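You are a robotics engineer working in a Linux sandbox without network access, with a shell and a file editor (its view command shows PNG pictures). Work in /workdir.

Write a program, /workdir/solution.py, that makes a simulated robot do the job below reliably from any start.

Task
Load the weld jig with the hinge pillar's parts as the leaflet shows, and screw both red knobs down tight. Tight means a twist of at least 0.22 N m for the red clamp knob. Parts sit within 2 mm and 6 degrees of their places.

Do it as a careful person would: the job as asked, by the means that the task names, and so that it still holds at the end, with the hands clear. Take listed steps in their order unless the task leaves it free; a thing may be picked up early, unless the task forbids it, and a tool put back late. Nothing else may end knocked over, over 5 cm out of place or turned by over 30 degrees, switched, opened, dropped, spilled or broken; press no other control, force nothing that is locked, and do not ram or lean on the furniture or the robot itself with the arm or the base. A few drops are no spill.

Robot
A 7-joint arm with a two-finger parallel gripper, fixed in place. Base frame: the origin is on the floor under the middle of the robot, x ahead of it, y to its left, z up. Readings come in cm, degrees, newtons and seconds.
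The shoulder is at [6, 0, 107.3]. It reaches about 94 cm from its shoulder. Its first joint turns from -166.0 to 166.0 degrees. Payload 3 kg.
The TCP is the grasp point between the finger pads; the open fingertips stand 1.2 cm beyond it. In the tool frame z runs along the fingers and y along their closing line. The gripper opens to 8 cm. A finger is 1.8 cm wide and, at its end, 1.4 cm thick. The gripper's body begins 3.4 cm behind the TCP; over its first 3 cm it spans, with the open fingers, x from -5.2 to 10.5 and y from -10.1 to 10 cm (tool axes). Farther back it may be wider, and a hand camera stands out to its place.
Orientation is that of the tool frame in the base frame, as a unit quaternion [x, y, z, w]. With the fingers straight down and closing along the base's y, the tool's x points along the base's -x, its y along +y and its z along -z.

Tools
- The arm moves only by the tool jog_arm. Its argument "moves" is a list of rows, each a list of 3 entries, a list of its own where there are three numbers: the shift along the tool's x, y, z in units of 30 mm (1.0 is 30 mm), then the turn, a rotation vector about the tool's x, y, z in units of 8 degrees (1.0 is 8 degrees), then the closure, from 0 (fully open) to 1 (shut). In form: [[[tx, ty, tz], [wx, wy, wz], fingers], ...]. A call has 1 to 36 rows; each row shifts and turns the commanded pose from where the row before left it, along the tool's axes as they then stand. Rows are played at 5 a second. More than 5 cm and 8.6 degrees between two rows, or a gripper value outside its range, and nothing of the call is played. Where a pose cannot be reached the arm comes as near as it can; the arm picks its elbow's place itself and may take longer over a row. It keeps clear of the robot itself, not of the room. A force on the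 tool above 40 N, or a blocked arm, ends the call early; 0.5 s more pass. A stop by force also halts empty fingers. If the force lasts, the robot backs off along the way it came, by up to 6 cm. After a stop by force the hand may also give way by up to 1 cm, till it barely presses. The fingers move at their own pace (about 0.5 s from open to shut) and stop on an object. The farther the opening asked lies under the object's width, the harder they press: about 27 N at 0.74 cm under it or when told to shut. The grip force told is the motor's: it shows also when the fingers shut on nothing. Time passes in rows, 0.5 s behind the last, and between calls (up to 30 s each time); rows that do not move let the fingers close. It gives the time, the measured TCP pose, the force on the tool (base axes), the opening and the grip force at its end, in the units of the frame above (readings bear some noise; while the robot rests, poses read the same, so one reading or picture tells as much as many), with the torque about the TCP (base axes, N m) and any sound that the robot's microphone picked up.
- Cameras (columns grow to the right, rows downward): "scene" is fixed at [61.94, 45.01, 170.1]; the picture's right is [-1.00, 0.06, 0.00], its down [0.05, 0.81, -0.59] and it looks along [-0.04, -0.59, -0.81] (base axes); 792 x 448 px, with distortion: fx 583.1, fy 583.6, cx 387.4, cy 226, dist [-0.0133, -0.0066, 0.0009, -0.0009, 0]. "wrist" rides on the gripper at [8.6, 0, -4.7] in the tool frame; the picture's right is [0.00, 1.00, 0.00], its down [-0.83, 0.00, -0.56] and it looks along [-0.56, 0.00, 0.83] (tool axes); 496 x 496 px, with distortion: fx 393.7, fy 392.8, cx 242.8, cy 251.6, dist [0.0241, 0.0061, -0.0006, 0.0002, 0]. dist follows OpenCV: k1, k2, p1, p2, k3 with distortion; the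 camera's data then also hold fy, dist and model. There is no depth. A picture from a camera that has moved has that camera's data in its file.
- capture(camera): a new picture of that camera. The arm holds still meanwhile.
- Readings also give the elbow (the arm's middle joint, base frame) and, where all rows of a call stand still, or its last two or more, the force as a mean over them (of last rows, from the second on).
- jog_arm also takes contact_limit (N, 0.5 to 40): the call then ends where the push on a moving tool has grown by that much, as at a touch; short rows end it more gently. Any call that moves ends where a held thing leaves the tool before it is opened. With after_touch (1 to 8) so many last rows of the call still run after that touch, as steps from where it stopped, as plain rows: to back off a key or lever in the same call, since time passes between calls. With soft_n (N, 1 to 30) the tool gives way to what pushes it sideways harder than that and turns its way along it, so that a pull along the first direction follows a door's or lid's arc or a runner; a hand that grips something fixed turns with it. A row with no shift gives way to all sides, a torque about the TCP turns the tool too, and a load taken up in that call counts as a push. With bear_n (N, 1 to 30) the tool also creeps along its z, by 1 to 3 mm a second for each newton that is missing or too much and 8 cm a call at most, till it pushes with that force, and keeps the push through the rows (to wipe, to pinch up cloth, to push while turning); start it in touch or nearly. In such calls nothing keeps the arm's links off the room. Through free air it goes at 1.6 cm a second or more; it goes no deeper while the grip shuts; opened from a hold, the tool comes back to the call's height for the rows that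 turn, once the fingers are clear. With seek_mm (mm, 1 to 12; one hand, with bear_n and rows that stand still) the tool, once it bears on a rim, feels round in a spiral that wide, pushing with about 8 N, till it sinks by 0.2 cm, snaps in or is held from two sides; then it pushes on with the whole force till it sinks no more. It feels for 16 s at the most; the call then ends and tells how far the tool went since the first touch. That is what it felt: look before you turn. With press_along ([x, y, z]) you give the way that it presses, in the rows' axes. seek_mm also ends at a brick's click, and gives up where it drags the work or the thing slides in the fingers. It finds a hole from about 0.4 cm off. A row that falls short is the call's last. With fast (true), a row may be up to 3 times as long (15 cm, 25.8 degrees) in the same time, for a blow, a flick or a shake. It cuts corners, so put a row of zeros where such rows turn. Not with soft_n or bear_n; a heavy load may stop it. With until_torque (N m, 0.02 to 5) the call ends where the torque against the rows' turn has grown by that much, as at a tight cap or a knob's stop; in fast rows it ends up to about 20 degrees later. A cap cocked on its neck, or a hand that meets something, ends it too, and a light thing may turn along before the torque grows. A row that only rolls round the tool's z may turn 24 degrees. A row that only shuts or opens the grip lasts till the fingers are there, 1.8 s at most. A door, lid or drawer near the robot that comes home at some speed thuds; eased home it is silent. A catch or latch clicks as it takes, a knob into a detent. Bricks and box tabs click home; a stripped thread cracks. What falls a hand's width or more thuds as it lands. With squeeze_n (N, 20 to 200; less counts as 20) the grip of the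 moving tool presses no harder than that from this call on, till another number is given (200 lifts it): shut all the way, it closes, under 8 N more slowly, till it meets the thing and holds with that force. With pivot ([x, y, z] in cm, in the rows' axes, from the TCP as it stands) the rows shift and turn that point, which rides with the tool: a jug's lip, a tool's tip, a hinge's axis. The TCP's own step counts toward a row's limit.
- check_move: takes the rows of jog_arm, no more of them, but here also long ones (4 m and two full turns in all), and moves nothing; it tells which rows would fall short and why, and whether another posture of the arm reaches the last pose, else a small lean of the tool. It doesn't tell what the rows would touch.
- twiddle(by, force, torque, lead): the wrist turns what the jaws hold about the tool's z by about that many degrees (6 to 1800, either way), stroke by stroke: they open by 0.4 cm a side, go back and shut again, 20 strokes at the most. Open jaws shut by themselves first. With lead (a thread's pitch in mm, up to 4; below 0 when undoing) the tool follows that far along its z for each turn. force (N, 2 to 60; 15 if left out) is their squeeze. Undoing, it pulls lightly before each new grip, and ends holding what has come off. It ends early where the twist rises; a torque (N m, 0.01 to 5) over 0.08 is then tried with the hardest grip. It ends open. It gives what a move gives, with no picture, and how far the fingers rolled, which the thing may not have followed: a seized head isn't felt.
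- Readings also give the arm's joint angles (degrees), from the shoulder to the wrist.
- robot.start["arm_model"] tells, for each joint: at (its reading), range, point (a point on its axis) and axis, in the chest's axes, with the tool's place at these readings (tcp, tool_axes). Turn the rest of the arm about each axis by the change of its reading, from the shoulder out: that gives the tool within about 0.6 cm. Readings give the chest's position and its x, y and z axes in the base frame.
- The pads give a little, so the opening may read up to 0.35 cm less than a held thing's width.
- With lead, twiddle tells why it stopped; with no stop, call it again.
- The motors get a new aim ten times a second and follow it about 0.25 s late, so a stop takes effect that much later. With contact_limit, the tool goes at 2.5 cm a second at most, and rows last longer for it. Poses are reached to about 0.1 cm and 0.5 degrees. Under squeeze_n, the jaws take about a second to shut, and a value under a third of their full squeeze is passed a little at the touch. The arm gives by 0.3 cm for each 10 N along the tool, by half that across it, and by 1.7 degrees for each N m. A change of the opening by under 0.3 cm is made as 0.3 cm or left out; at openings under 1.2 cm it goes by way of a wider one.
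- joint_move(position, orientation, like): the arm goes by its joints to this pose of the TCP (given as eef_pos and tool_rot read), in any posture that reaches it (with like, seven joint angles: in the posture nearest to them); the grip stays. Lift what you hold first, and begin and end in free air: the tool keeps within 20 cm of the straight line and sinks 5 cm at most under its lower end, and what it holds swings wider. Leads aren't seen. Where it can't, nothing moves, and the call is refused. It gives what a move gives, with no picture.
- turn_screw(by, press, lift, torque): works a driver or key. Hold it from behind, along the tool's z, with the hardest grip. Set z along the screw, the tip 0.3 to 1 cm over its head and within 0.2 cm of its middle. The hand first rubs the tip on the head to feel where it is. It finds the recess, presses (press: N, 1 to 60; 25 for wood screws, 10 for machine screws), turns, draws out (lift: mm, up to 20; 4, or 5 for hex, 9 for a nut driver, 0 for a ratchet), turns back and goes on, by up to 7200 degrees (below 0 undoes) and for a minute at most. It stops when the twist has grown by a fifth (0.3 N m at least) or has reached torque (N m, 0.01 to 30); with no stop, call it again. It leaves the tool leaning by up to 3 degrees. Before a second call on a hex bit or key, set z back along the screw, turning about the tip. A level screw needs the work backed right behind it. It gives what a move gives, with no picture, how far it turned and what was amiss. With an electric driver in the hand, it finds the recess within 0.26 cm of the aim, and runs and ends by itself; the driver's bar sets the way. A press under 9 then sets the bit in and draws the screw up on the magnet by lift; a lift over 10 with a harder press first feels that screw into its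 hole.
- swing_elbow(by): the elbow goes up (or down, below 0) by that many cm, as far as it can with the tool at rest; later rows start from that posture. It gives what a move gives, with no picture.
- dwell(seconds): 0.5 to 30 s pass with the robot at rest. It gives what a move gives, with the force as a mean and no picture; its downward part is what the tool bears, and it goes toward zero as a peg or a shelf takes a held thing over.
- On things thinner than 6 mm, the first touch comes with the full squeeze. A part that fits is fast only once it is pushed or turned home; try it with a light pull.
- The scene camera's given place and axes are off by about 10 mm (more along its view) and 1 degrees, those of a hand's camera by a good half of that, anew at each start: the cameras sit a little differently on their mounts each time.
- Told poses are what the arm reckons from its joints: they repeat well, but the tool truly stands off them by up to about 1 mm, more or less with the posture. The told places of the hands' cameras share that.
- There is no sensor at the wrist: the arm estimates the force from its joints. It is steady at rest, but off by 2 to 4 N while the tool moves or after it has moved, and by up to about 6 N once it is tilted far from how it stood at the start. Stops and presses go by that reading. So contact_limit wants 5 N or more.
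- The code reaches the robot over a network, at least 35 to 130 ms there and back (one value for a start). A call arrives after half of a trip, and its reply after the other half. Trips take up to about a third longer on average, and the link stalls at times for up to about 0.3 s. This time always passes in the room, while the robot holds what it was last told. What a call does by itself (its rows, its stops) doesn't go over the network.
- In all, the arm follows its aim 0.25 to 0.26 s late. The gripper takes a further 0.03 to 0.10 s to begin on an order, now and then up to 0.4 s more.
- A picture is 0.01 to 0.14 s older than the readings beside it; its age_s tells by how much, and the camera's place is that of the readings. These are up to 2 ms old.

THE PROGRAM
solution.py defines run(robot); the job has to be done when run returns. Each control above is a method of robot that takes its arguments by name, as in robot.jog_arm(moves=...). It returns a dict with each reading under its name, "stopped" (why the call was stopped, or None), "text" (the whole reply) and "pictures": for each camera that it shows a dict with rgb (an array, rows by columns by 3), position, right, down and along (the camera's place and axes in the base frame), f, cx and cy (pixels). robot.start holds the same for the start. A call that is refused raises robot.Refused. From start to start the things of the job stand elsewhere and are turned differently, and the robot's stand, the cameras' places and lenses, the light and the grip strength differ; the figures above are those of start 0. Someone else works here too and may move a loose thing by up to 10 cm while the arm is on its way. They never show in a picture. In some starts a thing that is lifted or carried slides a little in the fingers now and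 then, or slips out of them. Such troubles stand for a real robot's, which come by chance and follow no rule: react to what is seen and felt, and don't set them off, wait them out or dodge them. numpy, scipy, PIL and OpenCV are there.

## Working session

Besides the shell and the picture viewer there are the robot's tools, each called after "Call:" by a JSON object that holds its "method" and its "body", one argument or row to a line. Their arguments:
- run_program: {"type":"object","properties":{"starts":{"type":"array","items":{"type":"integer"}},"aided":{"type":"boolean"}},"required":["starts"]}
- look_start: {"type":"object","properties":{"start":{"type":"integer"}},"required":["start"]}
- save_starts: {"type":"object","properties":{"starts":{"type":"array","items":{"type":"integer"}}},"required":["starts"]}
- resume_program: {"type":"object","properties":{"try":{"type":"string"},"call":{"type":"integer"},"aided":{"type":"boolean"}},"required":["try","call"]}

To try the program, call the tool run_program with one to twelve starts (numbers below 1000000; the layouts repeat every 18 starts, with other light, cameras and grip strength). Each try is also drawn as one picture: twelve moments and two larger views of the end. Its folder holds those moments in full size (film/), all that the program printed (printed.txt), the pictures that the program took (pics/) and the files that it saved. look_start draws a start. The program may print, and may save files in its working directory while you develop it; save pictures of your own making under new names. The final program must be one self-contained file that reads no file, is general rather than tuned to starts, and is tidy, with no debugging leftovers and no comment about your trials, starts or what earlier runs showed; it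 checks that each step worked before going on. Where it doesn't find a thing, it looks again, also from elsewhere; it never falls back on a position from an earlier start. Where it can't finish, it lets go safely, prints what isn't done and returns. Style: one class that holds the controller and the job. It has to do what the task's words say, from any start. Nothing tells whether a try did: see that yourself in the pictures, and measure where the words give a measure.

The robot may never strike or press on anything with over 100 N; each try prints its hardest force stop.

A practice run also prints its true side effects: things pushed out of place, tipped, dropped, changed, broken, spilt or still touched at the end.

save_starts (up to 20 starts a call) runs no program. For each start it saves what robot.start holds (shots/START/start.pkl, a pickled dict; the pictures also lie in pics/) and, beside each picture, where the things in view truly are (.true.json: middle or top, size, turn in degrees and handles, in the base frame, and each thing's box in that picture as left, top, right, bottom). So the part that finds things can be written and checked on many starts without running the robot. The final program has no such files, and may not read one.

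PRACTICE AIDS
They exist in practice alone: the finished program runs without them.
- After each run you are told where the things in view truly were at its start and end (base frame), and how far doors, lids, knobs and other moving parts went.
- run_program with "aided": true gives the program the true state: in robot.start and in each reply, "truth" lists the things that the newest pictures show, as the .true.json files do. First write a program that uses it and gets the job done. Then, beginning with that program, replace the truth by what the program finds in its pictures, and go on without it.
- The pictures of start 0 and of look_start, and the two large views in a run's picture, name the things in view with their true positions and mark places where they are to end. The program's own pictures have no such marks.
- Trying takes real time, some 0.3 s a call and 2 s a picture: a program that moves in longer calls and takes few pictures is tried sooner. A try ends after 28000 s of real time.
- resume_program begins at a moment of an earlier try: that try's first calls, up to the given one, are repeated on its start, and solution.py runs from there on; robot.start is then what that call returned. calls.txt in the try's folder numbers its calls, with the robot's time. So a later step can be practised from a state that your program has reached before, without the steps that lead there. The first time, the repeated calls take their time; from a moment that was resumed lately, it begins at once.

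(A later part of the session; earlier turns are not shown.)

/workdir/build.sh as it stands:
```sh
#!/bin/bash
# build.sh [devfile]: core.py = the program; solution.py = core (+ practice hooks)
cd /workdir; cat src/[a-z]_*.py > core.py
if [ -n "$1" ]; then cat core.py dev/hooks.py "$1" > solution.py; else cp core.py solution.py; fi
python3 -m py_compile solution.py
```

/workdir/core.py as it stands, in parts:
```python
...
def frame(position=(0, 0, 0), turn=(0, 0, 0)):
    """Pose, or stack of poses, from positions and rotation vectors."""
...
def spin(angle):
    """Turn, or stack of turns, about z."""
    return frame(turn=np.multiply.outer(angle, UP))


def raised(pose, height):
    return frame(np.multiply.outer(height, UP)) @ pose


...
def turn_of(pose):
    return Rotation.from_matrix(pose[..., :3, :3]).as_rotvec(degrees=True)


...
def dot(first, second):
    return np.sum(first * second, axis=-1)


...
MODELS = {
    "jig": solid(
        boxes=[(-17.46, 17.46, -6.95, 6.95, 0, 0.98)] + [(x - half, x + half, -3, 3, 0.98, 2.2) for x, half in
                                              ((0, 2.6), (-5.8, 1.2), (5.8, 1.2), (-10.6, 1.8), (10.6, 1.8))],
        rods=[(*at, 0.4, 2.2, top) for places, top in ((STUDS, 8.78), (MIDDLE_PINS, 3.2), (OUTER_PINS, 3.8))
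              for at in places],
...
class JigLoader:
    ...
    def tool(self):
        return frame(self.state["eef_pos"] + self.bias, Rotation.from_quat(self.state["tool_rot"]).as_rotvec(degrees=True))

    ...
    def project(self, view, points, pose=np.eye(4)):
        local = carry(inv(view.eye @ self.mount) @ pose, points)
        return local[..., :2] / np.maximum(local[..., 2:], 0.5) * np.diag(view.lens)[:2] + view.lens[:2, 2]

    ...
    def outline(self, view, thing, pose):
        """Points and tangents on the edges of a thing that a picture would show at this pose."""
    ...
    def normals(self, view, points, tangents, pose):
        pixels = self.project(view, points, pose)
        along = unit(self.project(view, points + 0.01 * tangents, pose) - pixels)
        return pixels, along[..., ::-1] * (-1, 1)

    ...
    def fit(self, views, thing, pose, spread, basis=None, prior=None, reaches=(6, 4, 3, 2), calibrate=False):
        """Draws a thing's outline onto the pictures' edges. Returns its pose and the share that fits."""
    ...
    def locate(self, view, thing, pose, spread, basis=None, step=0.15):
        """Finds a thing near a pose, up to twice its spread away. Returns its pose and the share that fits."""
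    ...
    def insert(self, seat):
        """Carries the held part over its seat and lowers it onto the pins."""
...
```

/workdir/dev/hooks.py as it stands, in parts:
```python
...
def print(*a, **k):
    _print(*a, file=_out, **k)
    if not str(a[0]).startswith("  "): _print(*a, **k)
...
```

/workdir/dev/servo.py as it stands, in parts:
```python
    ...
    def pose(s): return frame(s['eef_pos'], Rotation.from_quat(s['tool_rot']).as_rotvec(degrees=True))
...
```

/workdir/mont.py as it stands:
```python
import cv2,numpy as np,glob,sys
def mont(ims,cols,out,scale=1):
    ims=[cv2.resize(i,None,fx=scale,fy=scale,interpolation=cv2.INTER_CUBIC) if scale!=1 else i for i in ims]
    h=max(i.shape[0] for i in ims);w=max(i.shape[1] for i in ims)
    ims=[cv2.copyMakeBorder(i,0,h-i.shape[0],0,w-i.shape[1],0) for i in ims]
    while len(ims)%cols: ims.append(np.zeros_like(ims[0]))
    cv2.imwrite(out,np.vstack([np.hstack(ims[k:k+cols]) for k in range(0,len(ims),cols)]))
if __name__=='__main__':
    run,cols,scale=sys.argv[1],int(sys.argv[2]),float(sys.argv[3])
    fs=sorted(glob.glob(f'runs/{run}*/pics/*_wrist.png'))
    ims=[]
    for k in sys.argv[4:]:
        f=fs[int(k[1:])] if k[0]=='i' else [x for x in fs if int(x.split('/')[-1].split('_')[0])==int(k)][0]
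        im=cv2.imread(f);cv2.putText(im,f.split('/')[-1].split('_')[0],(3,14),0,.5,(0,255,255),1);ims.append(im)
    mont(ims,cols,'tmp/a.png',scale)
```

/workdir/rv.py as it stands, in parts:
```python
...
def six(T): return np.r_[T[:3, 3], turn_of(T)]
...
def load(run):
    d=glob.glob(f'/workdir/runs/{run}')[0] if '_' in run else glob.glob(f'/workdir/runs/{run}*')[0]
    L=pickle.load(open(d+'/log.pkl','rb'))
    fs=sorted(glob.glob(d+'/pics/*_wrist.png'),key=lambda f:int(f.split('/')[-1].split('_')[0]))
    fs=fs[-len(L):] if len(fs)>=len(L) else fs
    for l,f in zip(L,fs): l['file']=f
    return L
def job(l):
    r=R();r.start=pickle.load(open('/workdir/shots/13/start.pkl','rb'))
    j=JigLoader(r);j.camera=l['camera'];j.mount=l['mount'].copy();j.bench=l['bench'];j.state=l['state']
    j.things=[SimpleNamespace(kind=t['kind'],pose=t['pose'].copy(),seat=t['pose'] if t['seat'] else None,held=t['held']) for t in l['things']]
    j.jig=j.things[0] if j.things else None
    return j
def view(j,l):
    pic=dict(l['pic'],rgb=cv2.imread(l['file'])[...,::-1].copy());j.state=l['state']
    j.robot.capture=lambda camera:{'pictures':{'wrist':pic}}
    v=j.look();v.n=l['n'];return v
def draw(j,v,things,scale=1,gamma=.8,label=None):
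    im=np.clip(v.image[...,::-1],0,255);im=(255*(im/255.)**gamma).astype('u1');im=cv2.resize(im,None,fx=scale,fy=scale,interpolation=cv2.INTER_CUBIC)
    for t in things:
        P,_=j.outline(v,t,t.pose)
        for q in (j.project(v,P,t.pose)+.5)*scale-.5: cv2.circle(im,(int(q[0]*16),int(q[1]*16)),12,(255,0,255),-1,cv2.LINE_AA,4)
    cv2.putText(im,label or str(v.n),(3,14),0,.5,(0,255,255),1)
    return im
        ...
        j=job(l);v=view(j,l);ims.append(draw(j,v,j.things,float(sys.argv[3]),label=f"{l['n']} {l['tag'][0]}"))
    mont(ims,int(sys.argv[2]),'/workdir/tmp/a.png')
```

Call:
{"method": "resume_program", "body": {
  "try": "010_start13",
  "call": 421,
  "aided": true
}}

```text
start 13: the program ran to its end; ended at 612 s after 32 calls; force stops 0; side effects: none; picture: runs/013_start13/film.png
truly, at the start (base frame, cm): long pillar channel middle [50.1, 38.3, 75.5], turned 1.0 degrees; black hinge plate middle [38.9, -19.0, 75.1], turned -13.0 degrees; brown bulkhead middle [52.8, 53.5, 75.3], turned 72.0 degrees; crush tube middle [66.4, -17.0, 76.1], turned -21.0 degrees; yellow clamp bridge middle [68.3, 18.5, 75.3], turned 62.0 degrees; black hinge plate middle [56.1, -45.6, 75.1], turned 170.0 degrees; brown bulkhead middle [40.4, 48.5, 75.3], turned -45.0 degrees; crush tube middle [45.8, 16.1, 76.1], turned -150.0 degrees; yellow clamp bridge middle [67.7, -0.8, 75.3], turned 141.0 degrees; round weld nut middle [42.6, 9.4, 74.6], turned 32.0 degrees; round weld nut middle [47.4, 29.7, 74.6], turned 179.0 degrees; round weld nut middle [38.7, -5.8, 74.6], turned 140.0 degrees; round weld nut middle [52.6, -13.5, 74.6], turned 95.0 degrees; short closing plate middle [53.7, -25.3, 75.3], turned 21.0 degrees; black saddle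 bracket middle [44.2, -44.5, 74.8], turned 90.0 degrees; red clamp knob middle [40.7, -29.5, 75.2], turned 15.0 degrees
truly, at the end (base frame, cm): long pillar channel middle [54.5, 7.0, 77.7], turned 90.0 degrees; black hinge plate middle [54.5, 17.8, 77.5], turned 90.0 degrees; crush tube middle [54.5, 1.2, 78.4], turned 54.0 degrees; yellow clamp bridge middle [54.5, 1.1, 80.6], turned 90.0 degrees; black hinge plate middle [54.5, -3.9, 77.5], turned -90.0 degrees; yellow clamp bridge middle [54.5, 12.7, 80.6], turned 90.0 degrees; round weld nut middle [52.9, 17.6, 77.3], turned 2.0 degrees; round weld nut middle [52.9, -3.6, 77.3], turned 149.0 degrees; round weld nut middle [56.1, 17.6, 77.3], turned -176.0 degrees; round weld nut middle [56.1, -3.6, 77.3], turned 94.0 degrees; short closing plate middle [54.5, 6.9, 80.4], turned 90.0 degrees; black saddle bracket middle [54.5, 6.9, 80.1], turned -90.0 degrees; red clamp knob middle [54.5, 12.8, 83.9], turned 75.0 degrees; red clamp knob middle [70.5, -26.4, 75.2], turned 12.0 degrees; leaflet middle [86.9, 8.8, 87.3], turned -85.0 degrees
(0, 0, -6) 3 0 [ 0.09  0.02 -0.03  0.01  0.   -0.47] [-0.5, -0.4, -2.2]
(0, 0, 1) 3 0 [ 0.06  0.01  0.   -0.01  0.12 -0.47] [-0.3, -0.1, -2.1]
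(0, 0, -1) 3 0 [ 0.07  0.02  0.    0.01  0.   -0.47] [-0.3, 1.0, -2.2]
(0, 0, 1) 3 0 [ 0.04  0.01 -0.03 -0.01  0.12 -0.47] [0.5, 0.7, -0.9]
(0, 0, -1) 3 0 [ 0.07  0.   -0.03  0.01  0.   -0.47] [0.7, 0.5, -3.3]
(0, 0, 1) 3 0 [ 0.04  0.01 -0.   -0.01  0.12 -0.47] [0.8, 0.9, -1.7]
(0, 0, -1) 3 0 [ 0.06  0.01 -0.01  0.01  0.   -0.47] [-0.1, 1.1, -2.9]
(0, 0, 1) 5 2 [ 0.02 -0.01 -0.04  0.01  0.   -0.47] [-1.3, -0.1, -0.7]
(0, 0, -1) 5 2 [ 0.05 -0.01 -0.07  0.01  0.   -0.47] [-0.9, 0.3, -1.2]
(0, 0, 1) 5 2 [ 0.04 -0.   -0.02  0.01  0.   -0.47] [-1.4, 0.5, -0.7]
(0, 0, -1) 5 2 [ 0.06 -0.   -0.06  0.01  0.   -0.47] [-0.4, 0.0, -1.9]
(0.1, 0, 0) 1 0 [ 0.06  0.03 -0.03  0.01  0.   -0.47] [-0.5, -0.7, -0.4]
(0.1, 0, 0) 1 0 [ 0.09  0.02  0.01  0.01  0.   -0.47] [-0.8, -1.0, -0.7]
(-0.1, 0, 0) 1 0 [ 0.04 -0.   -0.02  0.01  0.   -0.47] [-0.8, -0.4, -0.6]
(-0.1, 0, 0) 1 0 [ 0.15  0.   -0.02  0.01  0.   -0.47] [-0.8, -0.4, -0.5]
(0, 0.1, 0) 1 0 [ 0.06 -0.03 -0.01  0.01  0.   -0.47] [-0.7, -0.7, -0.5]
(0, 0.1, 0) 1 0 [ 0.03  0.02 -0.02  0.01  0.   -0.47] [-0.8, -0.9, -0.6]
(0, -0.1, 0) 1 0 [ 0.05 -0.04 -0.02  0.01  0.   -0.47] [-1.0, -0.4, -0.5]
(0, -0.1, 0) 1 0 [ 0.05  0.07 -0.03  0.01  0.   -0.47] [-1.0, -0.4, -0.4]
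(0, 0.03, 0) 1 0 [ 0.05  0.04 -0.03  0.01  0.   -0.47] [-0.9, -0.4, -0.4]
(0, 0.03, 0) 1 0 [ 0.05  0.01 -0.03  0.01  0.   -0.47] [-0.9, -0.4, -0.4]
(0, 0.03, 0) 1 0 [ 0.05 -0.02 -0.03  0.01  0.   -0.47] [-1.0, -0.6, -0.4]
(0, 0, 0) 1 0 [ 0.05 -0.02 -0.03  0.01  0.   -0.47] [-1.0, -0.3, -0.5]
(0, 0, 0) 1 0 [ 0.05 -0.02 -0.03  0.01  0.   -0.47] [-1.1, -0.5, -0.5]
(0, 0, 0.3) 2 0 [ 0.03 -0.03  0.03 -0.01  0.12 -0.47] [-0.9, -0.2, -0.3]
(0, 0, 0.3) 2 0 [ 0.03 -0.01 -0.02 -0.01  0.12 -0.47] [-0.6, -0.2, -0.6]
(0, 0, 0.3) 2 0 [ 0.01 -0.01 -0.   -0.01  0.12 -0.47] [-0.1, -0.9, -0.9]
(0, 0, 0.3) 2 0 [ 0.02 -0.01 -0.05  0.01  0.   -0.47] [-0.3, -1.2, -0.4]
(0, 0, 0.3) 2 0 [ 0.    0.02  0.01  0.01  0.   -0.47] [-0.5, -0.7, -0.4]
(0, 0, 0.3) 2 0 [ 0.   -0.01 -0.05  0.01  0.   -0.47] [-0.2, -1.0, -0.7]
(0, 0, 0.3) 2 0 [-0.   -0.02 -0.06 -0.01  0.12 -0.47] [0.1, -0.3, -0.6]
(0, 0, 0.3) 2 0 [ 0.01 -0.03 -0.01 -0.01  0.12 -0.47] [0.0, -0.9, -0.1]
```

```bash
cd /workdir; grep -B1 -E 'locate (nut|knob|tube)' runs/010_start13/verbose.txt | grep -v '^--' | paste - - | sed 's/jig-frame.*truth-est/te/; s/  */ /g' | cut -c1-170
```

```text
 #105 look ['pick', 'g']	 locate nut share 0.76 moved [ 0. 0.12 -0. 0. 0. 0.03] te [0.07 0.12 0.01] yaw -70.1 tilt 0 [0.1s]
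 #111 look ['check_hold', 'pick']	 locate nut share 0.71 moved [-0.11 0. -0.01 -0.04 -1.45 0. ] te [-0.07 0.14 0.1 ] yaw -70.2 tilt 0 [0.1s]
 #113 look ['check_hold', 'insert']	 locate nut share 0.68 moved [ 0.01 0. -0.01 0. -0.07 0. ] te [-0.1 0.07 0.11] yaw -70.3 tilt 1 [0.1s]
 #121 look ['check_hold', 'insert']	 locate nut share 0.62 moved [-0.27 0. 0.13 -0.02 -1.48 0. ] te [-0.25 0.18 0.21] yaw -70.3 tilt 1 [0.1s]
 #125 look ['insert', 'g']	 locate nut share 0.79 moved [ 0.1 -0.01 -0.09 0.24 -0.04 0. ] te [-0.06 0.12 0.16] yaw -71.0 tilt 0 [0.1s]
 #128 look ['pick', 'g']	 locate nut share 0.77 moved [ 0.06 0.08 -0. 0. -0. -0.01] te [0.04 0.08 0.01] yaw -10.0 tilt 0 [0.1s]
 #138 look ['check_hold', 'pick']	 locate nut share 0.68 moved [-0.11 -0. -0. 0.14 -1.35 0. ] te [-0.02 0.12 0.03] yaw -10.0 tilt 0 [0.1s]
 #140 look ['check_hold', 'insert']	 locate nut share 0.69 moved [ 0.03 0. -0.02 -0.21 -0. -0.01] te [-0.08 0.08 0.07] yaw -10.7 tilt 1 [0.2s]
 #144 look ['check_hold', 'insert']	 locate nut share 0.60 moved [-0.15 0. 0.06 -0.01 -1.07 -0. ] te [-0.17 0.05 0.12] yaw -10.7 tilt 1 [0.1s]
 #148 look ['insert', 'g']	 locate nut share 0.81 moved [ 0.03 0. -0.04 0.21 0.33 0.01] te [-0. 0.11 0.1 ] yaw -11.0 tilt 0 [0.1s]
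 #151 look ['pick', 'g']	 locate nut share 0.74 moved [ 0.06 0.1 -0. 0. -0. 0.06] te [-0.04 0.06 0.01] yaw 31.9 tilt 0 [0.1s]
 #160 look ['check_hold', 'pick']	 locate nut share 0.71 moved [-0.01 0. 0.01 0.05 -0.55 0.02] te [-0.04 0.08 0. ] yaw 31.9 tilt 0 [0.1s]
 #162 look ['check_hold', 'insert']	 locate nut share 0.74 moved [ 0.03 0.01 -0.02 -0.08 -0.03 0.01] te [0.01 0.07 0.02] yaw 31.9 tilt 1 [0.1s]
 #167 look ['check_hold', 'insert']	 locate nut share 0.76 moved [-0.16 -0. 0.07 0.25 -1.35 0.05] te [-0.08 0.19 0.1 ] yaw 32.4 tilt 1 [0.1s]
 #171 look ['insert', 'g']	 locate nut share 0.79 moved [ 0.08 -0.05 -0.12 -0.61 -0.01 0.01] te [-0.05 0.15 0.18] yaw 32.0 tilt 0 [0.1s]
 #174 look ['pick', 'g']	 locate nut share 0.76 moved [ 0.04 0.08 -0. -0. -0. 0. ] te [-0.02 0.08 0.01] yaw -46.0 tilt 0 [0.1s]
 #184 look ['check_hold', 'pick']	 locate nut share 0.69 moved [-0.09 0. -0.04 -0.12 -1.3 -0. ] te [-0.02 -0.04 0.02] yaw -46.0 tilt 0 [0.1s]
 #186 look ['check_hold', 'insert']	 locate nut share 0.62 moved [ 0.03 0. -0.03 -0.01 -0.38 -0. ] te [-0.04 0.01 0.04] yaw -46.2 tilt 1 [0.1s]
 #194 look ['check_hold', 'insert']	 locate nut share 0.57 moved [-0.06 0. 0.04 0.5 -1.97 0.02] te [-0.03 0.07 0.1 ] yaw -45.9 tilt 2 [0.1s]
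 #198 look ['insert', 'g']	 locate nut share 0.76 moved [ 0.07 0.01 -0.14 0.53 -0.06 0. ] te [-0.03 0.11 0.21] yaw -46.0 tilt 0 [0.1s]
 #250 look ['pick', 'g']	 locate tube share 0.64 moved [-0.1 0.03 0. -0. -0. 0. ] te [0.07 0.09 0.04] yaw 15.0 tilt 0 [0.1s]
 #261 look ['check_hold', 'pick']	 locate tube share 0.67 moved [-0.08 -0.02 -0.03 0.19 -1.35 0.03] te [0.03 0.06 0.04] yaw 15.0 tilt 0 [0.1s]
 #263 look ['check_hold', 'insert']	 locate tube share 0.69 moved [ 0.07 0.02 -0.01 -0.19 1.6 -0.03] te [ 0.07 0.11 -0.01] yaw 14.3 tilt 1 [0.1s]
 #271 look ['check_hold', 'insert']	 locate tube share 0.72 moved [-0.03 0.01 -0.02 -0.04 -1.7 -0.01] te [ 0.12 0.13 -0.06] yaw 15.2 tilt 0 [0.1s]
 #275 look ['insert', 'g']	 locate tube share 0.75 moved [ 0.09 0.05 0.02 1.06 -0.85 0. ] te [ 0.08 0.1 -0.03] yaw 14.0 tilt 0 [0.1s]
 #278 look ['pick', 'g']	 locate tube share 0.58 moved [-0.06 0.09 0. -0. -0. -0. ] te [0.05 0.1 0.04] yaw -6.0 tilt 0 [0.1s]
 #285 look ['check_hold', 'pick']	 locate tube share 0.63 moved [-0.04 0.01 -0.01 -0.33 -0.1 0. ] te [-0.01 0.14 0.06] yaw -6.0 tilt 0 [0.1s]
 #287 look ['check_hold', 'insert']	 locate tube share 0.64 moved [ 0.01 -0. -0. 0.1 0.17 -0. ] te [0.05 0.05 0.05] yaw -5.7 tilt 0 [0.1s]
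 #295 look ['check_hold', 'insert']	 locate tube share 0.64 moved [-0.03 0. -0.01 -0.14 -1.65 -0. ] te [0.07 0.11 0.03] yaw -5.8 tilt 0 [0.1s]
 #299 look ['insert', 'g']	 locate tube share 0.81 moved [-0.01 0.01 0.12 0.87 -0.58 0. ] te [ 0.06 0.13 -0.13] yaw -6.0 tilt 0 [0.1s]
 #402 look ['pick', 'g']	 locate knob share 0.81 moved [ 0.07 0.09 -0. -0. -0. 0. ] te [-0.06 0.11 0.14] yaw 60.0 tilt 0 [0.1s]
 #413 look ['check_hold', 'pick']	 locate knob share 0.72 moved [-0.05 0. -0.02 -0.12 -0.83 0. ] te [-0.02 0.23 0.12] yaw 60.0 tilt 0 [0.1s]
 #415 look ['check_hold', 'insert']	 locate knob share 0.66 moved [ 0.01 -0.01 -0.01 0.18 -0.23 0. ] te [-0.13 0.01 0.16] yaw 60.1 tilt 1 [0.2s]
 #427 look ['insert', 'g']	 locate knob share 0.80 moved [-0.08 -0.08 0.01 -0.33 0.06 -0. ] te [0.11 0.18 0.23] yaw -86.0 tilt 0 [0.1s]
```

```bash
cd /workdir; ./build.sh; cat > t_zoom.py <<'EOF'
from rv import *
# t_zoom.py RUN cols half scale calls...: crops about the last fit of each picture, plain and overlaid
L={l['n']:l for l in load(sys.argv[1])};ims=[];h=int(sys.argv[3]);sc=float(sys.argv[4])
for n in sys.argv[5:]:
    l=L[int(n)];j=job(l);v=view(j,l);f=l['fits'][-1]
    th=min([t for t in j.things if t.kind==f['kind']],key=lambda t:norm(t.pose[:3,3]-f['pose'][:3,3]));th.pose=f['pose']
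    im=draw(j,v,[th],sc,.55);c=j.project(v,MODELS[th.kind].middle[None],th.pose)[0]
    c=np.clip(c,h,496-h);a=((c-h)*sc).astype(int);w=int(2*h*sc)
    im=im[a[1]:a[1]+w,a[0]:a[0]+w].copy();cv2.putText(im,n,(3,14),0,.5,(0,255,255),1);ims.append(im)
mont(ims,int(sys.argv[2]),'tmp/a.png')
EOF
python3 t_zoom.py 010 4 75 2.6 105 111 121 125 402 413 415 427
```

```text
(no output)
```

View /workdir/tmp/a.png

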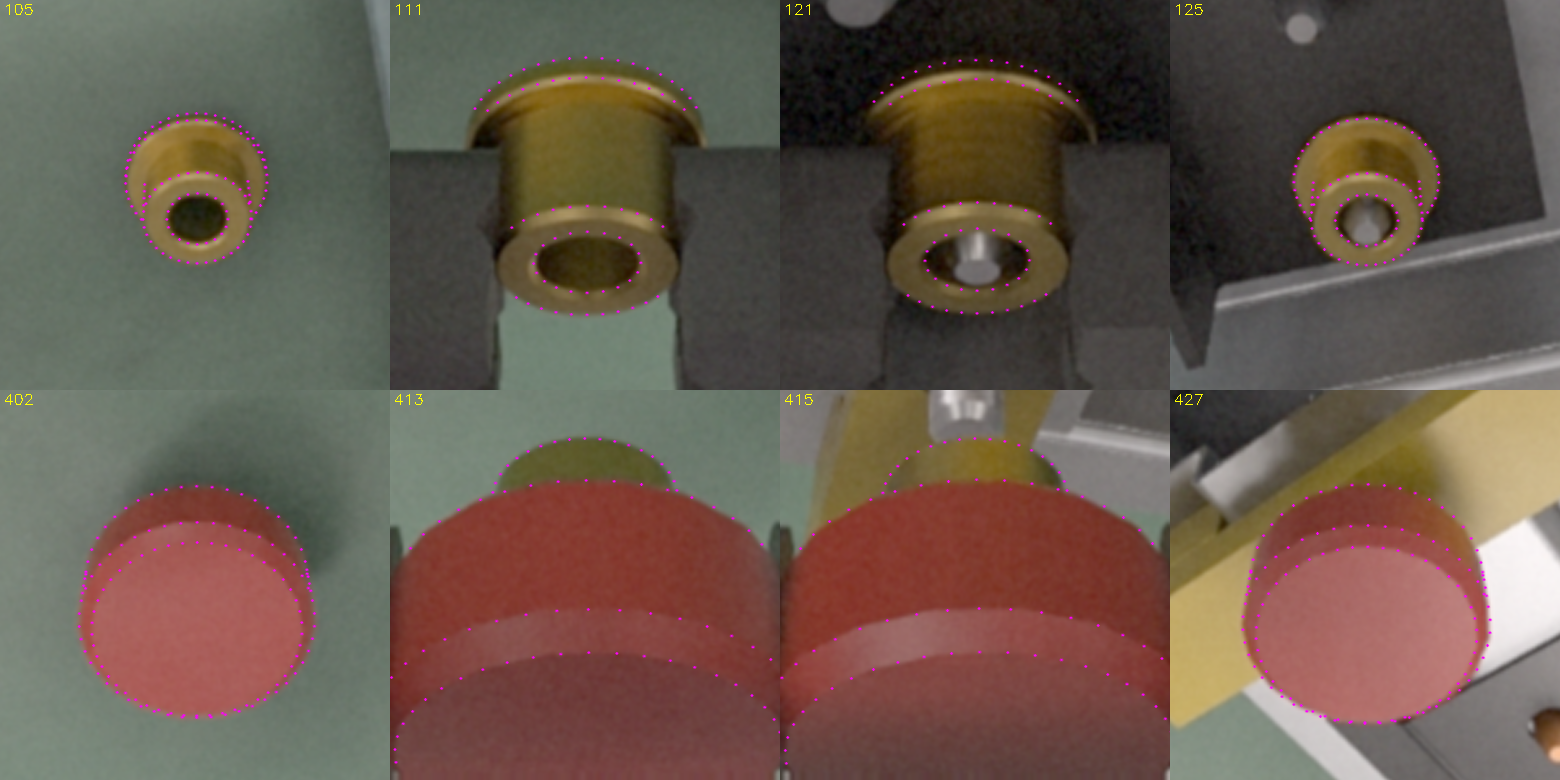

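```bash
cd /workdir; cat > t_hold.py <<'EOF'
from rv import *
L=load('010');part=None
for l in L:
    if l['tag'][0]!='check_hold': continue
    j=job(l);v=view(j,l);th=[t for t in j.things if t.held][0]
    if l['tag'][1]=='pick': part=l['part']
    out=[]
    for d in ((0,0,0,0,0,0),(.15,0,0,0,0,0),(0,0,.15,0,0,0),(-.2,0,.11,0,0,0),(0,0,0,0,3,0)):
        prior=v.tool@frame(d[:3],d[3:])@part
        a,sa=j.fit([v],th,prior,(.03,.03,.03,.5,.5,.5),v.tool,reaches=(3,2))
        b,sb=j.locate(v,th,prior,(0.3, 0.1, 0.3, 2, 4, 2),v.tool)
        P,T=j.outline(v,th,b);px,n=j.normals(v,P,T,b)
        disp=np.sqrt(np.mean(dot(j.project(v,P,prior)-px,n)**2))
        out.append(f'{sb-sa:5.2f} {disp:4.1f}')
        if not any(d): out.insert(0,f"{sb:.2f} {six(inv(v.tool)@b@inv(prior)@v.tool).round(2)[[0,2,4]]}".ljust(28))
    print(l['n'],th.kind[:5].ljust(5),' | '.join(out))
EOF
python3 t_hold.py
```

```text
39 chann 0.66 [ 0.01 -0.01 -0.36]     |  0.11  1.1 |  0.39  4.0 |  0.23  3.8 |  0.23  3.4 |  0.23  5.6
42 chann 0.76 [ 0.02 -0.06  0.16]     |  0.07  1.2 |  0.45  4.3 |  0.38  4.2 |  0.24  3.2 |  0.41  5.6
46 chann 0.46 [ 0.02 -0.07  1.72]     |  0.10  1.7 |  0.35  4.6 |  0.07  2.1 |  0.04  2.5 |  0.04  1.8
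61 hinge 0.65 [-0.03 -0.03 -0.05]     |  0.03  0.9 |  0.29  4.5 |  0.27  3.8 |  0.19  2.8 |  0.21  2.7
63 hinge 0.69 [-0.04 -0.02  0.09]     |  0.00  0.8 |  0.34  4.5 |  0.23  3.8 |  0.25  2.8 |  0.20  2.7
71 hinge 0.65 [-0.02 -0.04  0.06]     |  0.02  0.6 |  0.26  2.9 |  0.38  3.5 |  0.22  2.3 |  0.19  2.7
88 hinge 0.68 [-0.01  0.01  0.21]     |  0.00  0.3 |  0.10  3.7 |  0.27  3.3 |  0.19  3.6 |  0.07  1.8
90 hinge 0.68 [-0.01  0.01  0.11]     |  0.01  0.4 |  0.12  3.4 |  0.24  2.9 |  0.29  3.7 |  0.10  1.7
98 hinge 0.65 [-0.02  0.    0.02]     |  0.01  0.3 |  0.25  4.0 |  0.30  3.2 |  0.21  3.5 |  0.16  2.0
111 nut   0.71 [-0.07 -0.02 -1.45]     |  0.07  2.3 |  0.40  5.9 |  0.41  7.5 |  0.17  1.6 |  0.33  2.7
113 nut   0.68 [-0.04 -0.03 -1.41]     |  0.07  2.2 |  0.39  5.5 |  0.40  7.4 |  0.17  1.6 |  0.30  2.5
121 nut   0.61 [-0.27  0.1  -2.87]     |  0.10  3.4 |  0.44  7.0 |  0.47  8.5 |  0.21  2.5 |  0.23  3.7
138 nut   0.68 [-0.07 -0.01 -1.35]     |  0.05  2.1 |  0.43  5.8 |  0.41  7.6 |  0.14  2.0 |  0.31  2.7
140 nut   0.69 [-0.03 -0.03 -1.29]     |  0.06  2.0 |  0.44  5.5 |  0.45  7.4 |  0.19  1.6 |  0.35  2.5
144 nut   0.58 [-0.12  0.02 -2.2 ]     |  0.10  2.4 |  0.44  5.2 |  0.40  7.9 |  0.35  2.2 |  0.27  3.4
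160 nut   0.71 [ 0.01  0.01 -0.55]     |  0.01  0.4 |  0.09  3.1 |  0.46  4.5 |  0.13  1.5 |  0.17  1.1
162 nut   0.74 [ 0.04 -0.02 -0.55]     |  0.01  0.5 |  0.50  3.2 |  0.47  4.6 |  0.09  1.7 |  0.18  1.1
167 nut   0.75 [-0.09  0.05 -1.94]     |  0.06  0.5 |  0.32  3.2 |  0.49  5.4 |  0.18  1.0 |  0.32  1.5
184 nut   0.69 [-0.05 -0.04 -1.3 ]     |  0.08  2.8 |  0.47  6.4 |  0.42  8.2 |  0.20  2.3 |  0.34  3.3
186 nut   0.62 [-0.01 -0.07 -1.61]     |  0.09  3.0 |  0.40  6.5 |  0.36  8.4 |  0.17  2.5 |  0.33  3.4
194 nut   0.58 [-0.08 -0.01 -2.57]     |  0.50  3.2 |  0.40  6.0 |  0.48  8.6 |  0.49  3.5 |  0.43  5.8
210 bulkh 0.76 [-0.    0.08 -0.  ]     |  0.04  1.1 |  0.19  2.0 |  0.14  1.8 |  0.21  3.5 |  0.10  0.9
212 bulkh 0.78 [ 0.04 -0.02  0.29]     | -0.00  0.7 |  0.14  2.4 |  0.14  1.8 |  0.20  3.3 |  0.05  0.9
220 bulkh 0.75 [0.03 0.03 0.29]        |  0.05  0.8 |  0.05  0.9 |  0.04  1.8 |  0.03  1.6 |  0.09  0.9
233 bulkh 0.76 [-0.03  0.07 -0.05]     |  0.03  0.7 |  0.20  2.8 |  0.17  2.1 |  0.30  3.0 |  0.14  1.3
235 bulkh 0.69 [ 0.01 -0.02  0.03]     | -0.00  0.8 |  0.16  3.1 |  0.15  2.6 |  0.21  2.8 |  0.12  1.7
243 bulkh 0.80 [ 0.01  0.02 -0.54]     |  0.01  0.8 |  0.14  1.6 |  0.13  2.1 |  0.11  2.0 |  0.13  1.4
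261 tube  0.67 [-0.   -0.02 -1.35]     |  0.18  1.1 |  0.26  3.5 |  0.38  5.6 |  0.02  0.3 |  0.28  2.9
263 tube  0.71 [-0.04 -0.04  0.01]     |  0.09  2.3 |  0.14  4.7 |  0.26  5.1 |  0.15  2.5 |  0.09  1.3
271 tube  0.69 [-0.04  0.05  0.93]     |  0.04  0.9 |  0.05  2.4 |  0.26  4.9 |  0.06  1.7 |  0.08  2.7
285 tube  0.63 [-0.03 -0.01 -0.1 ]     |  0.05  1.1 |  0.17  3.0 |  0.30  6.2 |  0.11  1.0 |  0.12  2.1
287 tube  0.62 [ 0.1  -0.06 -1.91]     |  0.09  1.0 |  0.09  2.8 |  0.24  4.5 |  0.10  0.9 |  0.04  3.2
295 tube  0.64 [ 0.06 -0.03 -1.66]     |  0.10  1.2 |  0.15  2.8 |  0.27  4.5 |  0.11  1.0 |  0.18  3.2
311 closi 0.64 [ 0.04 -0.06 -0.21]     |  0.04  2.5 |  0.22  8.7 |  0.21  4.0 |  0.53 17.2 |  0.43  6.9
313 closi 0.68 [ 0.04 -0.06 -0.67]     |  0.09  3.1 |  0.29  8.6 |  0.29  4.0 |  0.58 17.1 |  0.40  7.8
321 closi 0.73 [ 0.05 -0.06 -0.34]     |  0.15  3.5 |  0.27 14.2 |  0.40  4.3 |  0.54 17.2 |  0.45  7.2
336 saddl 0.70 [ 0.03 -0.07 -0.09]     |  0.03  1.9 |  0.33  5.5 |  0.37  7.2 |  0.22  2.4 |  0.17  1.5
339 saddl 0.62 [ 0.03 -0.07  0.1 ]     |  0.04  1.8 |  0.29  5.4 |  0.31  7.2 |  0.21  2.4 |  0.06  1.4
347 saddl 0.69 [ 0.03 -0.07 -0.05]     |  0.05  1.8 |  0.25  5.5 |  0.35  7.2 |  0.31  2.3 |  0.15  1.2
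362 bridg 0.85 [ 0.01 -0.04 -0.46]     |  0.01  0.8 |  0.54  4.2 |  0.55  4.4 |  0.43  2.9 |  0.35  3.9
364 bridg 0.78 [ 0.01 -0.04 -0.44]     |  0.01  0.8 |  0.44  4.3 |  0.53  5.0 |  0.38  2.7 |  0.33  3.8
368 bridg 0.83 [ 0.01 -0.04 -0.46]     |  0.01  0.7 |  0.40  4.2 |  0.54  4.1 |  0.42  3.4 |  0.32  3.9
385 bridg 0.81 [ 0.   -0.06 -0.64]     |  0.04  1.3 |  0.44  5.0 |  0.51  5.0 |  0.50  3.2 |  0.32  3.2
387 bridg 0.80 [-0.   -0.05 -0.69]     |  0.02  1.2 |  0.46  5.0 |  0.54  4.6 |  0.50  3.8 |  0.37  4.1
395 bridg 0.83 [ 0.   -0.05 -0.67]     |  0.02  1.1 |  0.41  4.9 |  0.57  4.1 |  0.51  3.9 |  0.39  4.3
413 knob  0.72 [-0.02 -0.02 -0.83]     |  0.02  1.0 |  0.64  4.7 |  0.64  6.2 |  0.08  0.7 |  0.45  2.5
415 knob  0.66 [-0.   -0.04 -1.08]     |  0.02  0.9 |  0.57  4.6 |  0.58  6.0 |  0.08  0.8 |  0.43  2.6
```

```bash
cd /workdir; cat > dev/servo.py <<'EOF'
def run(robot):
    r = robot
    def pose(s): return frame(s['eef_pos'], Rotation.from_quat(s['tool_rot']).as_rotvec(degrees=True))
    S = dict(s=robot.start)
    def to(goal, n, **k):
        d = inv(pose(S['s'])) @ goal
        rows = [[(d[:3, 3] / 3 / n).tolist(), (turn_of(d) / 8 / n).tolist(), 1]] * n
        S['s'] = r.jog_arm(moves=rows, **k)
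        return S['s']
    def tr():
        t = r.capture(camera='wrist')['truth']
        if isinstance(t, dict): t = t.get('things') or []
        return [(x['centre'], x['yaw'], x.get('tilt')) for x in t if 'knob' in x['name']][:1]
    H = pose(robot.start)
    for off in ((0, 0), (.12, 0), (.2, 0), (.3, 0), (.45, 0), (-.15, 0), (-.25, 0), (0, .2), (0, -.2), (0, .3)):
        G = frame((*off, 0)) @ H
        to(G, 2); s = to(raised(G, -1.2), 10, contact_limit=7)
        print(off, six(inv(H) @ pose(s)).round(2), s['force'], bool(s['stopped']), tr())
        to(raised(pose(s), 0.7), 3)
    to(H, 2); s = to(raised(H, -1.2), 10, contact_limit=7)
    for turn in (45, 45):
        to(raised(pose(S['s']), -0.1) @ spin(turn), 6)
        B = pose(S['s']); s = to(raised(B, 0.6), 6, contact_limit=7)
        print('pull', six(inv(B) @ pose(s)).round(2), s['force'], s['stopped'], tr())
        to(B, 4, contact_limit=7)
EOF
./build.sh dev/servo.py
```

```text
(no output)
```

Call:
{"method": "resume_program", "body": {
  "try": "010_start13",
  "call": 420,
  "aided": true
}}

```text
start 13: the program ran to its end; ended at 625 s after 50 calls; force stops 1, the hardest at 40 N; side effects: wj knob0 is still touched; picture: runs/014_start13/film.png
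truly, at the start (base frame, cm): long pillar channel middle [50.1, 38.3, 75.5], turned 1.0 degrees; black hinge plate middle [38.9, -19.0, 75.1], turned -13.0 degrees; brown bulkhead middle [52.8, 53.5, 75.3], turned 72.0 degrees; crush tube middle [66.4, -17.0, 76.1], turned -21.0 degrees; yellow clamp bridge middle [68.3, 18.5, 75.3], turned 62.0 degrees; black hinge plate middle [56.1, -45.6, 75.1], turned 170.0 degrees; brown bulkhead middle [40.4, 48.5, 75.3], turned -45.0 degrees; crush tube middle [45.8, 16.1, 76.1], turned -150.0 degrees; yellow clamp bridge middle [67.7, -0.8, 75.3], turned 141.0 degrees; round weld nut middle [42.6, 9.4, 74.6], turned 32.0 degrees; round weld nut middle [47.4, 29.7, 74.6], turned 179.0 degrees; round weld nut middle [38.7, -5.8, 74.6], turned 140.0 degrees; round weld nut middle [52.6, -13.5, 74.6], turned 95.0 degrees; short closing plate middle [53.7, -25.3, 75.3], turned 21.0 degrees; black saddle bracket middle [44.2, -44.5, 74.8], turned 90.0 degrees; red clamp knob middle [40.7, -29.5, 75.2], turned 15.0 degrees
truly, at the end (base frame, cm): long pillar channel middle [54.5, 7.0, 77.7], turned 90.0 degrees; black hinge plate middle [54.5, 17.8, 77.5], turned 90.0 degrees; crush tube middle [54.5, 1.2, 78.4], turned 54.0 degrees; yellow clamp bridge middle [54.5, 1.1, 80.6], turned 90.0 degrees; black hinge plate middle [54.5, -3.9, 77.5], turned -90.0 degrees; crush tube middle [54.6, 12.8, 78.4], turned -106.0 degrees; yellow clamp bridge middle [54.5, 12.7, 80.6], turned 90.0 degrees; round weld nut middle [52.9, 17.6, 77.3], turned 2.0 degrees; round weld nut middle [52.9, -3.6, 77.3], turned 149.0 degrees; round weld nut middle [56.1, 17.6, 77.3], turned -176.0 degrees; round weld nut middle [56.1, -3.6, 77.3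], turned 94.0 degrees; short closing plate middle [54.5, 6.9, 80.4], turned 90.0 degrees; black saddle bracket middle [54.5, 6.9, 80.1], turned -90.0 degrees; red clamp knob middle [54.5, 12.8, 83.8], turned -18.0 degrees; red clamp knob middle [70.5, -26.4, 75.2], turned 12.0 degrees; leaflet middle [86.9, 8.8, 87.3], turned -85.0 degrees
(0, 0) [-0.08  0.07  0.52 -0.    0.   -0.  ] [0.7, 0.0, 0.6] True [([54.5, 12.8, 83.9], 74.0, 0)]
(0.12, 0) [-0.12  0.06  0.47  0.11  0.01 -0.11] [0.6, 0.1, -0.3] True [([54.5, 12.8, 83.9], 73.0, 0)]
(0.2, 0) [-0.2   0.07  0.3   0.23  0.03 -0.11] [1.7, 3.4, -1.1] True [([54.5, 12.8, 83.9], 71.0, 0)]
(0.3, 0) [-0.23  0.07  0.1  -0.14  0.21 -0.11] [-1.9, 2.7, -1.0] True [([54.5, 12.8, 83.9], 70.0, 0)]
(0.45, 0) [-0.44 -0.23 -0.07 -0.14  0.21 -0.11] [-0.4, 0.2, -0.9] True [([54.8, 12.6, 84.0], 70.0, 0)]
(-0.15, 0) [ 0.18  0.1  -0.05  0.26 -0.2  -0.11] [-1.2, 0.2, -0.3] True [([54.1, 12.7, 84.0], 70.0, 0)]
(-0.25, 0) [ 0.27  0.02 -0.05  0.03 -0.23 -0.11] [-1.6, -0.3, -0.3] True [([54.1, 12.6, 84.0], 70.0, 0)]
(0, 0.2) [-0.1   0.07 -0.01 -0.1  -0.13 -0.  ] [2.4, -1.4, -1.5] True [([54.5, 12.8, 83.9], 70.0, 0)]
(0, -0.2) [-0.03  0.06 -0.17 -0.37  0.18  0.11] [-0.6, 3.6, -0.3] True [([54.5, 12.8, 83.9], 71.0, 0)]
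(0, 0.3) [-0.05  0.09 -0.17  0.24 -0.08  0.  ] [-1.9, -4.6, 0.1] True [([54.5, 12.8, 83.9], 72.0, 0)]
pull [ 0.    0.    0.   -0.   -0.    0.11] [0.4, -0.1, 0.4] stopped in row 5: the force on the tool changed by as much as was asked; the commanded pose now lies on the row's line, as far along as the tool got [([54.5, 12.8, 83.8], 27.0, 0)]
pull [ 0.   -0.   -0.01 -0.   -0.    0.  ] [2.9, 1.6, -0.7] stopped in row 5: the force on the tool changed by as much as was asked; the commanded pose now lies on the row's line, as far along as the tool got [([54.5, 12.8, 83.8], -18.0, 0)]
```

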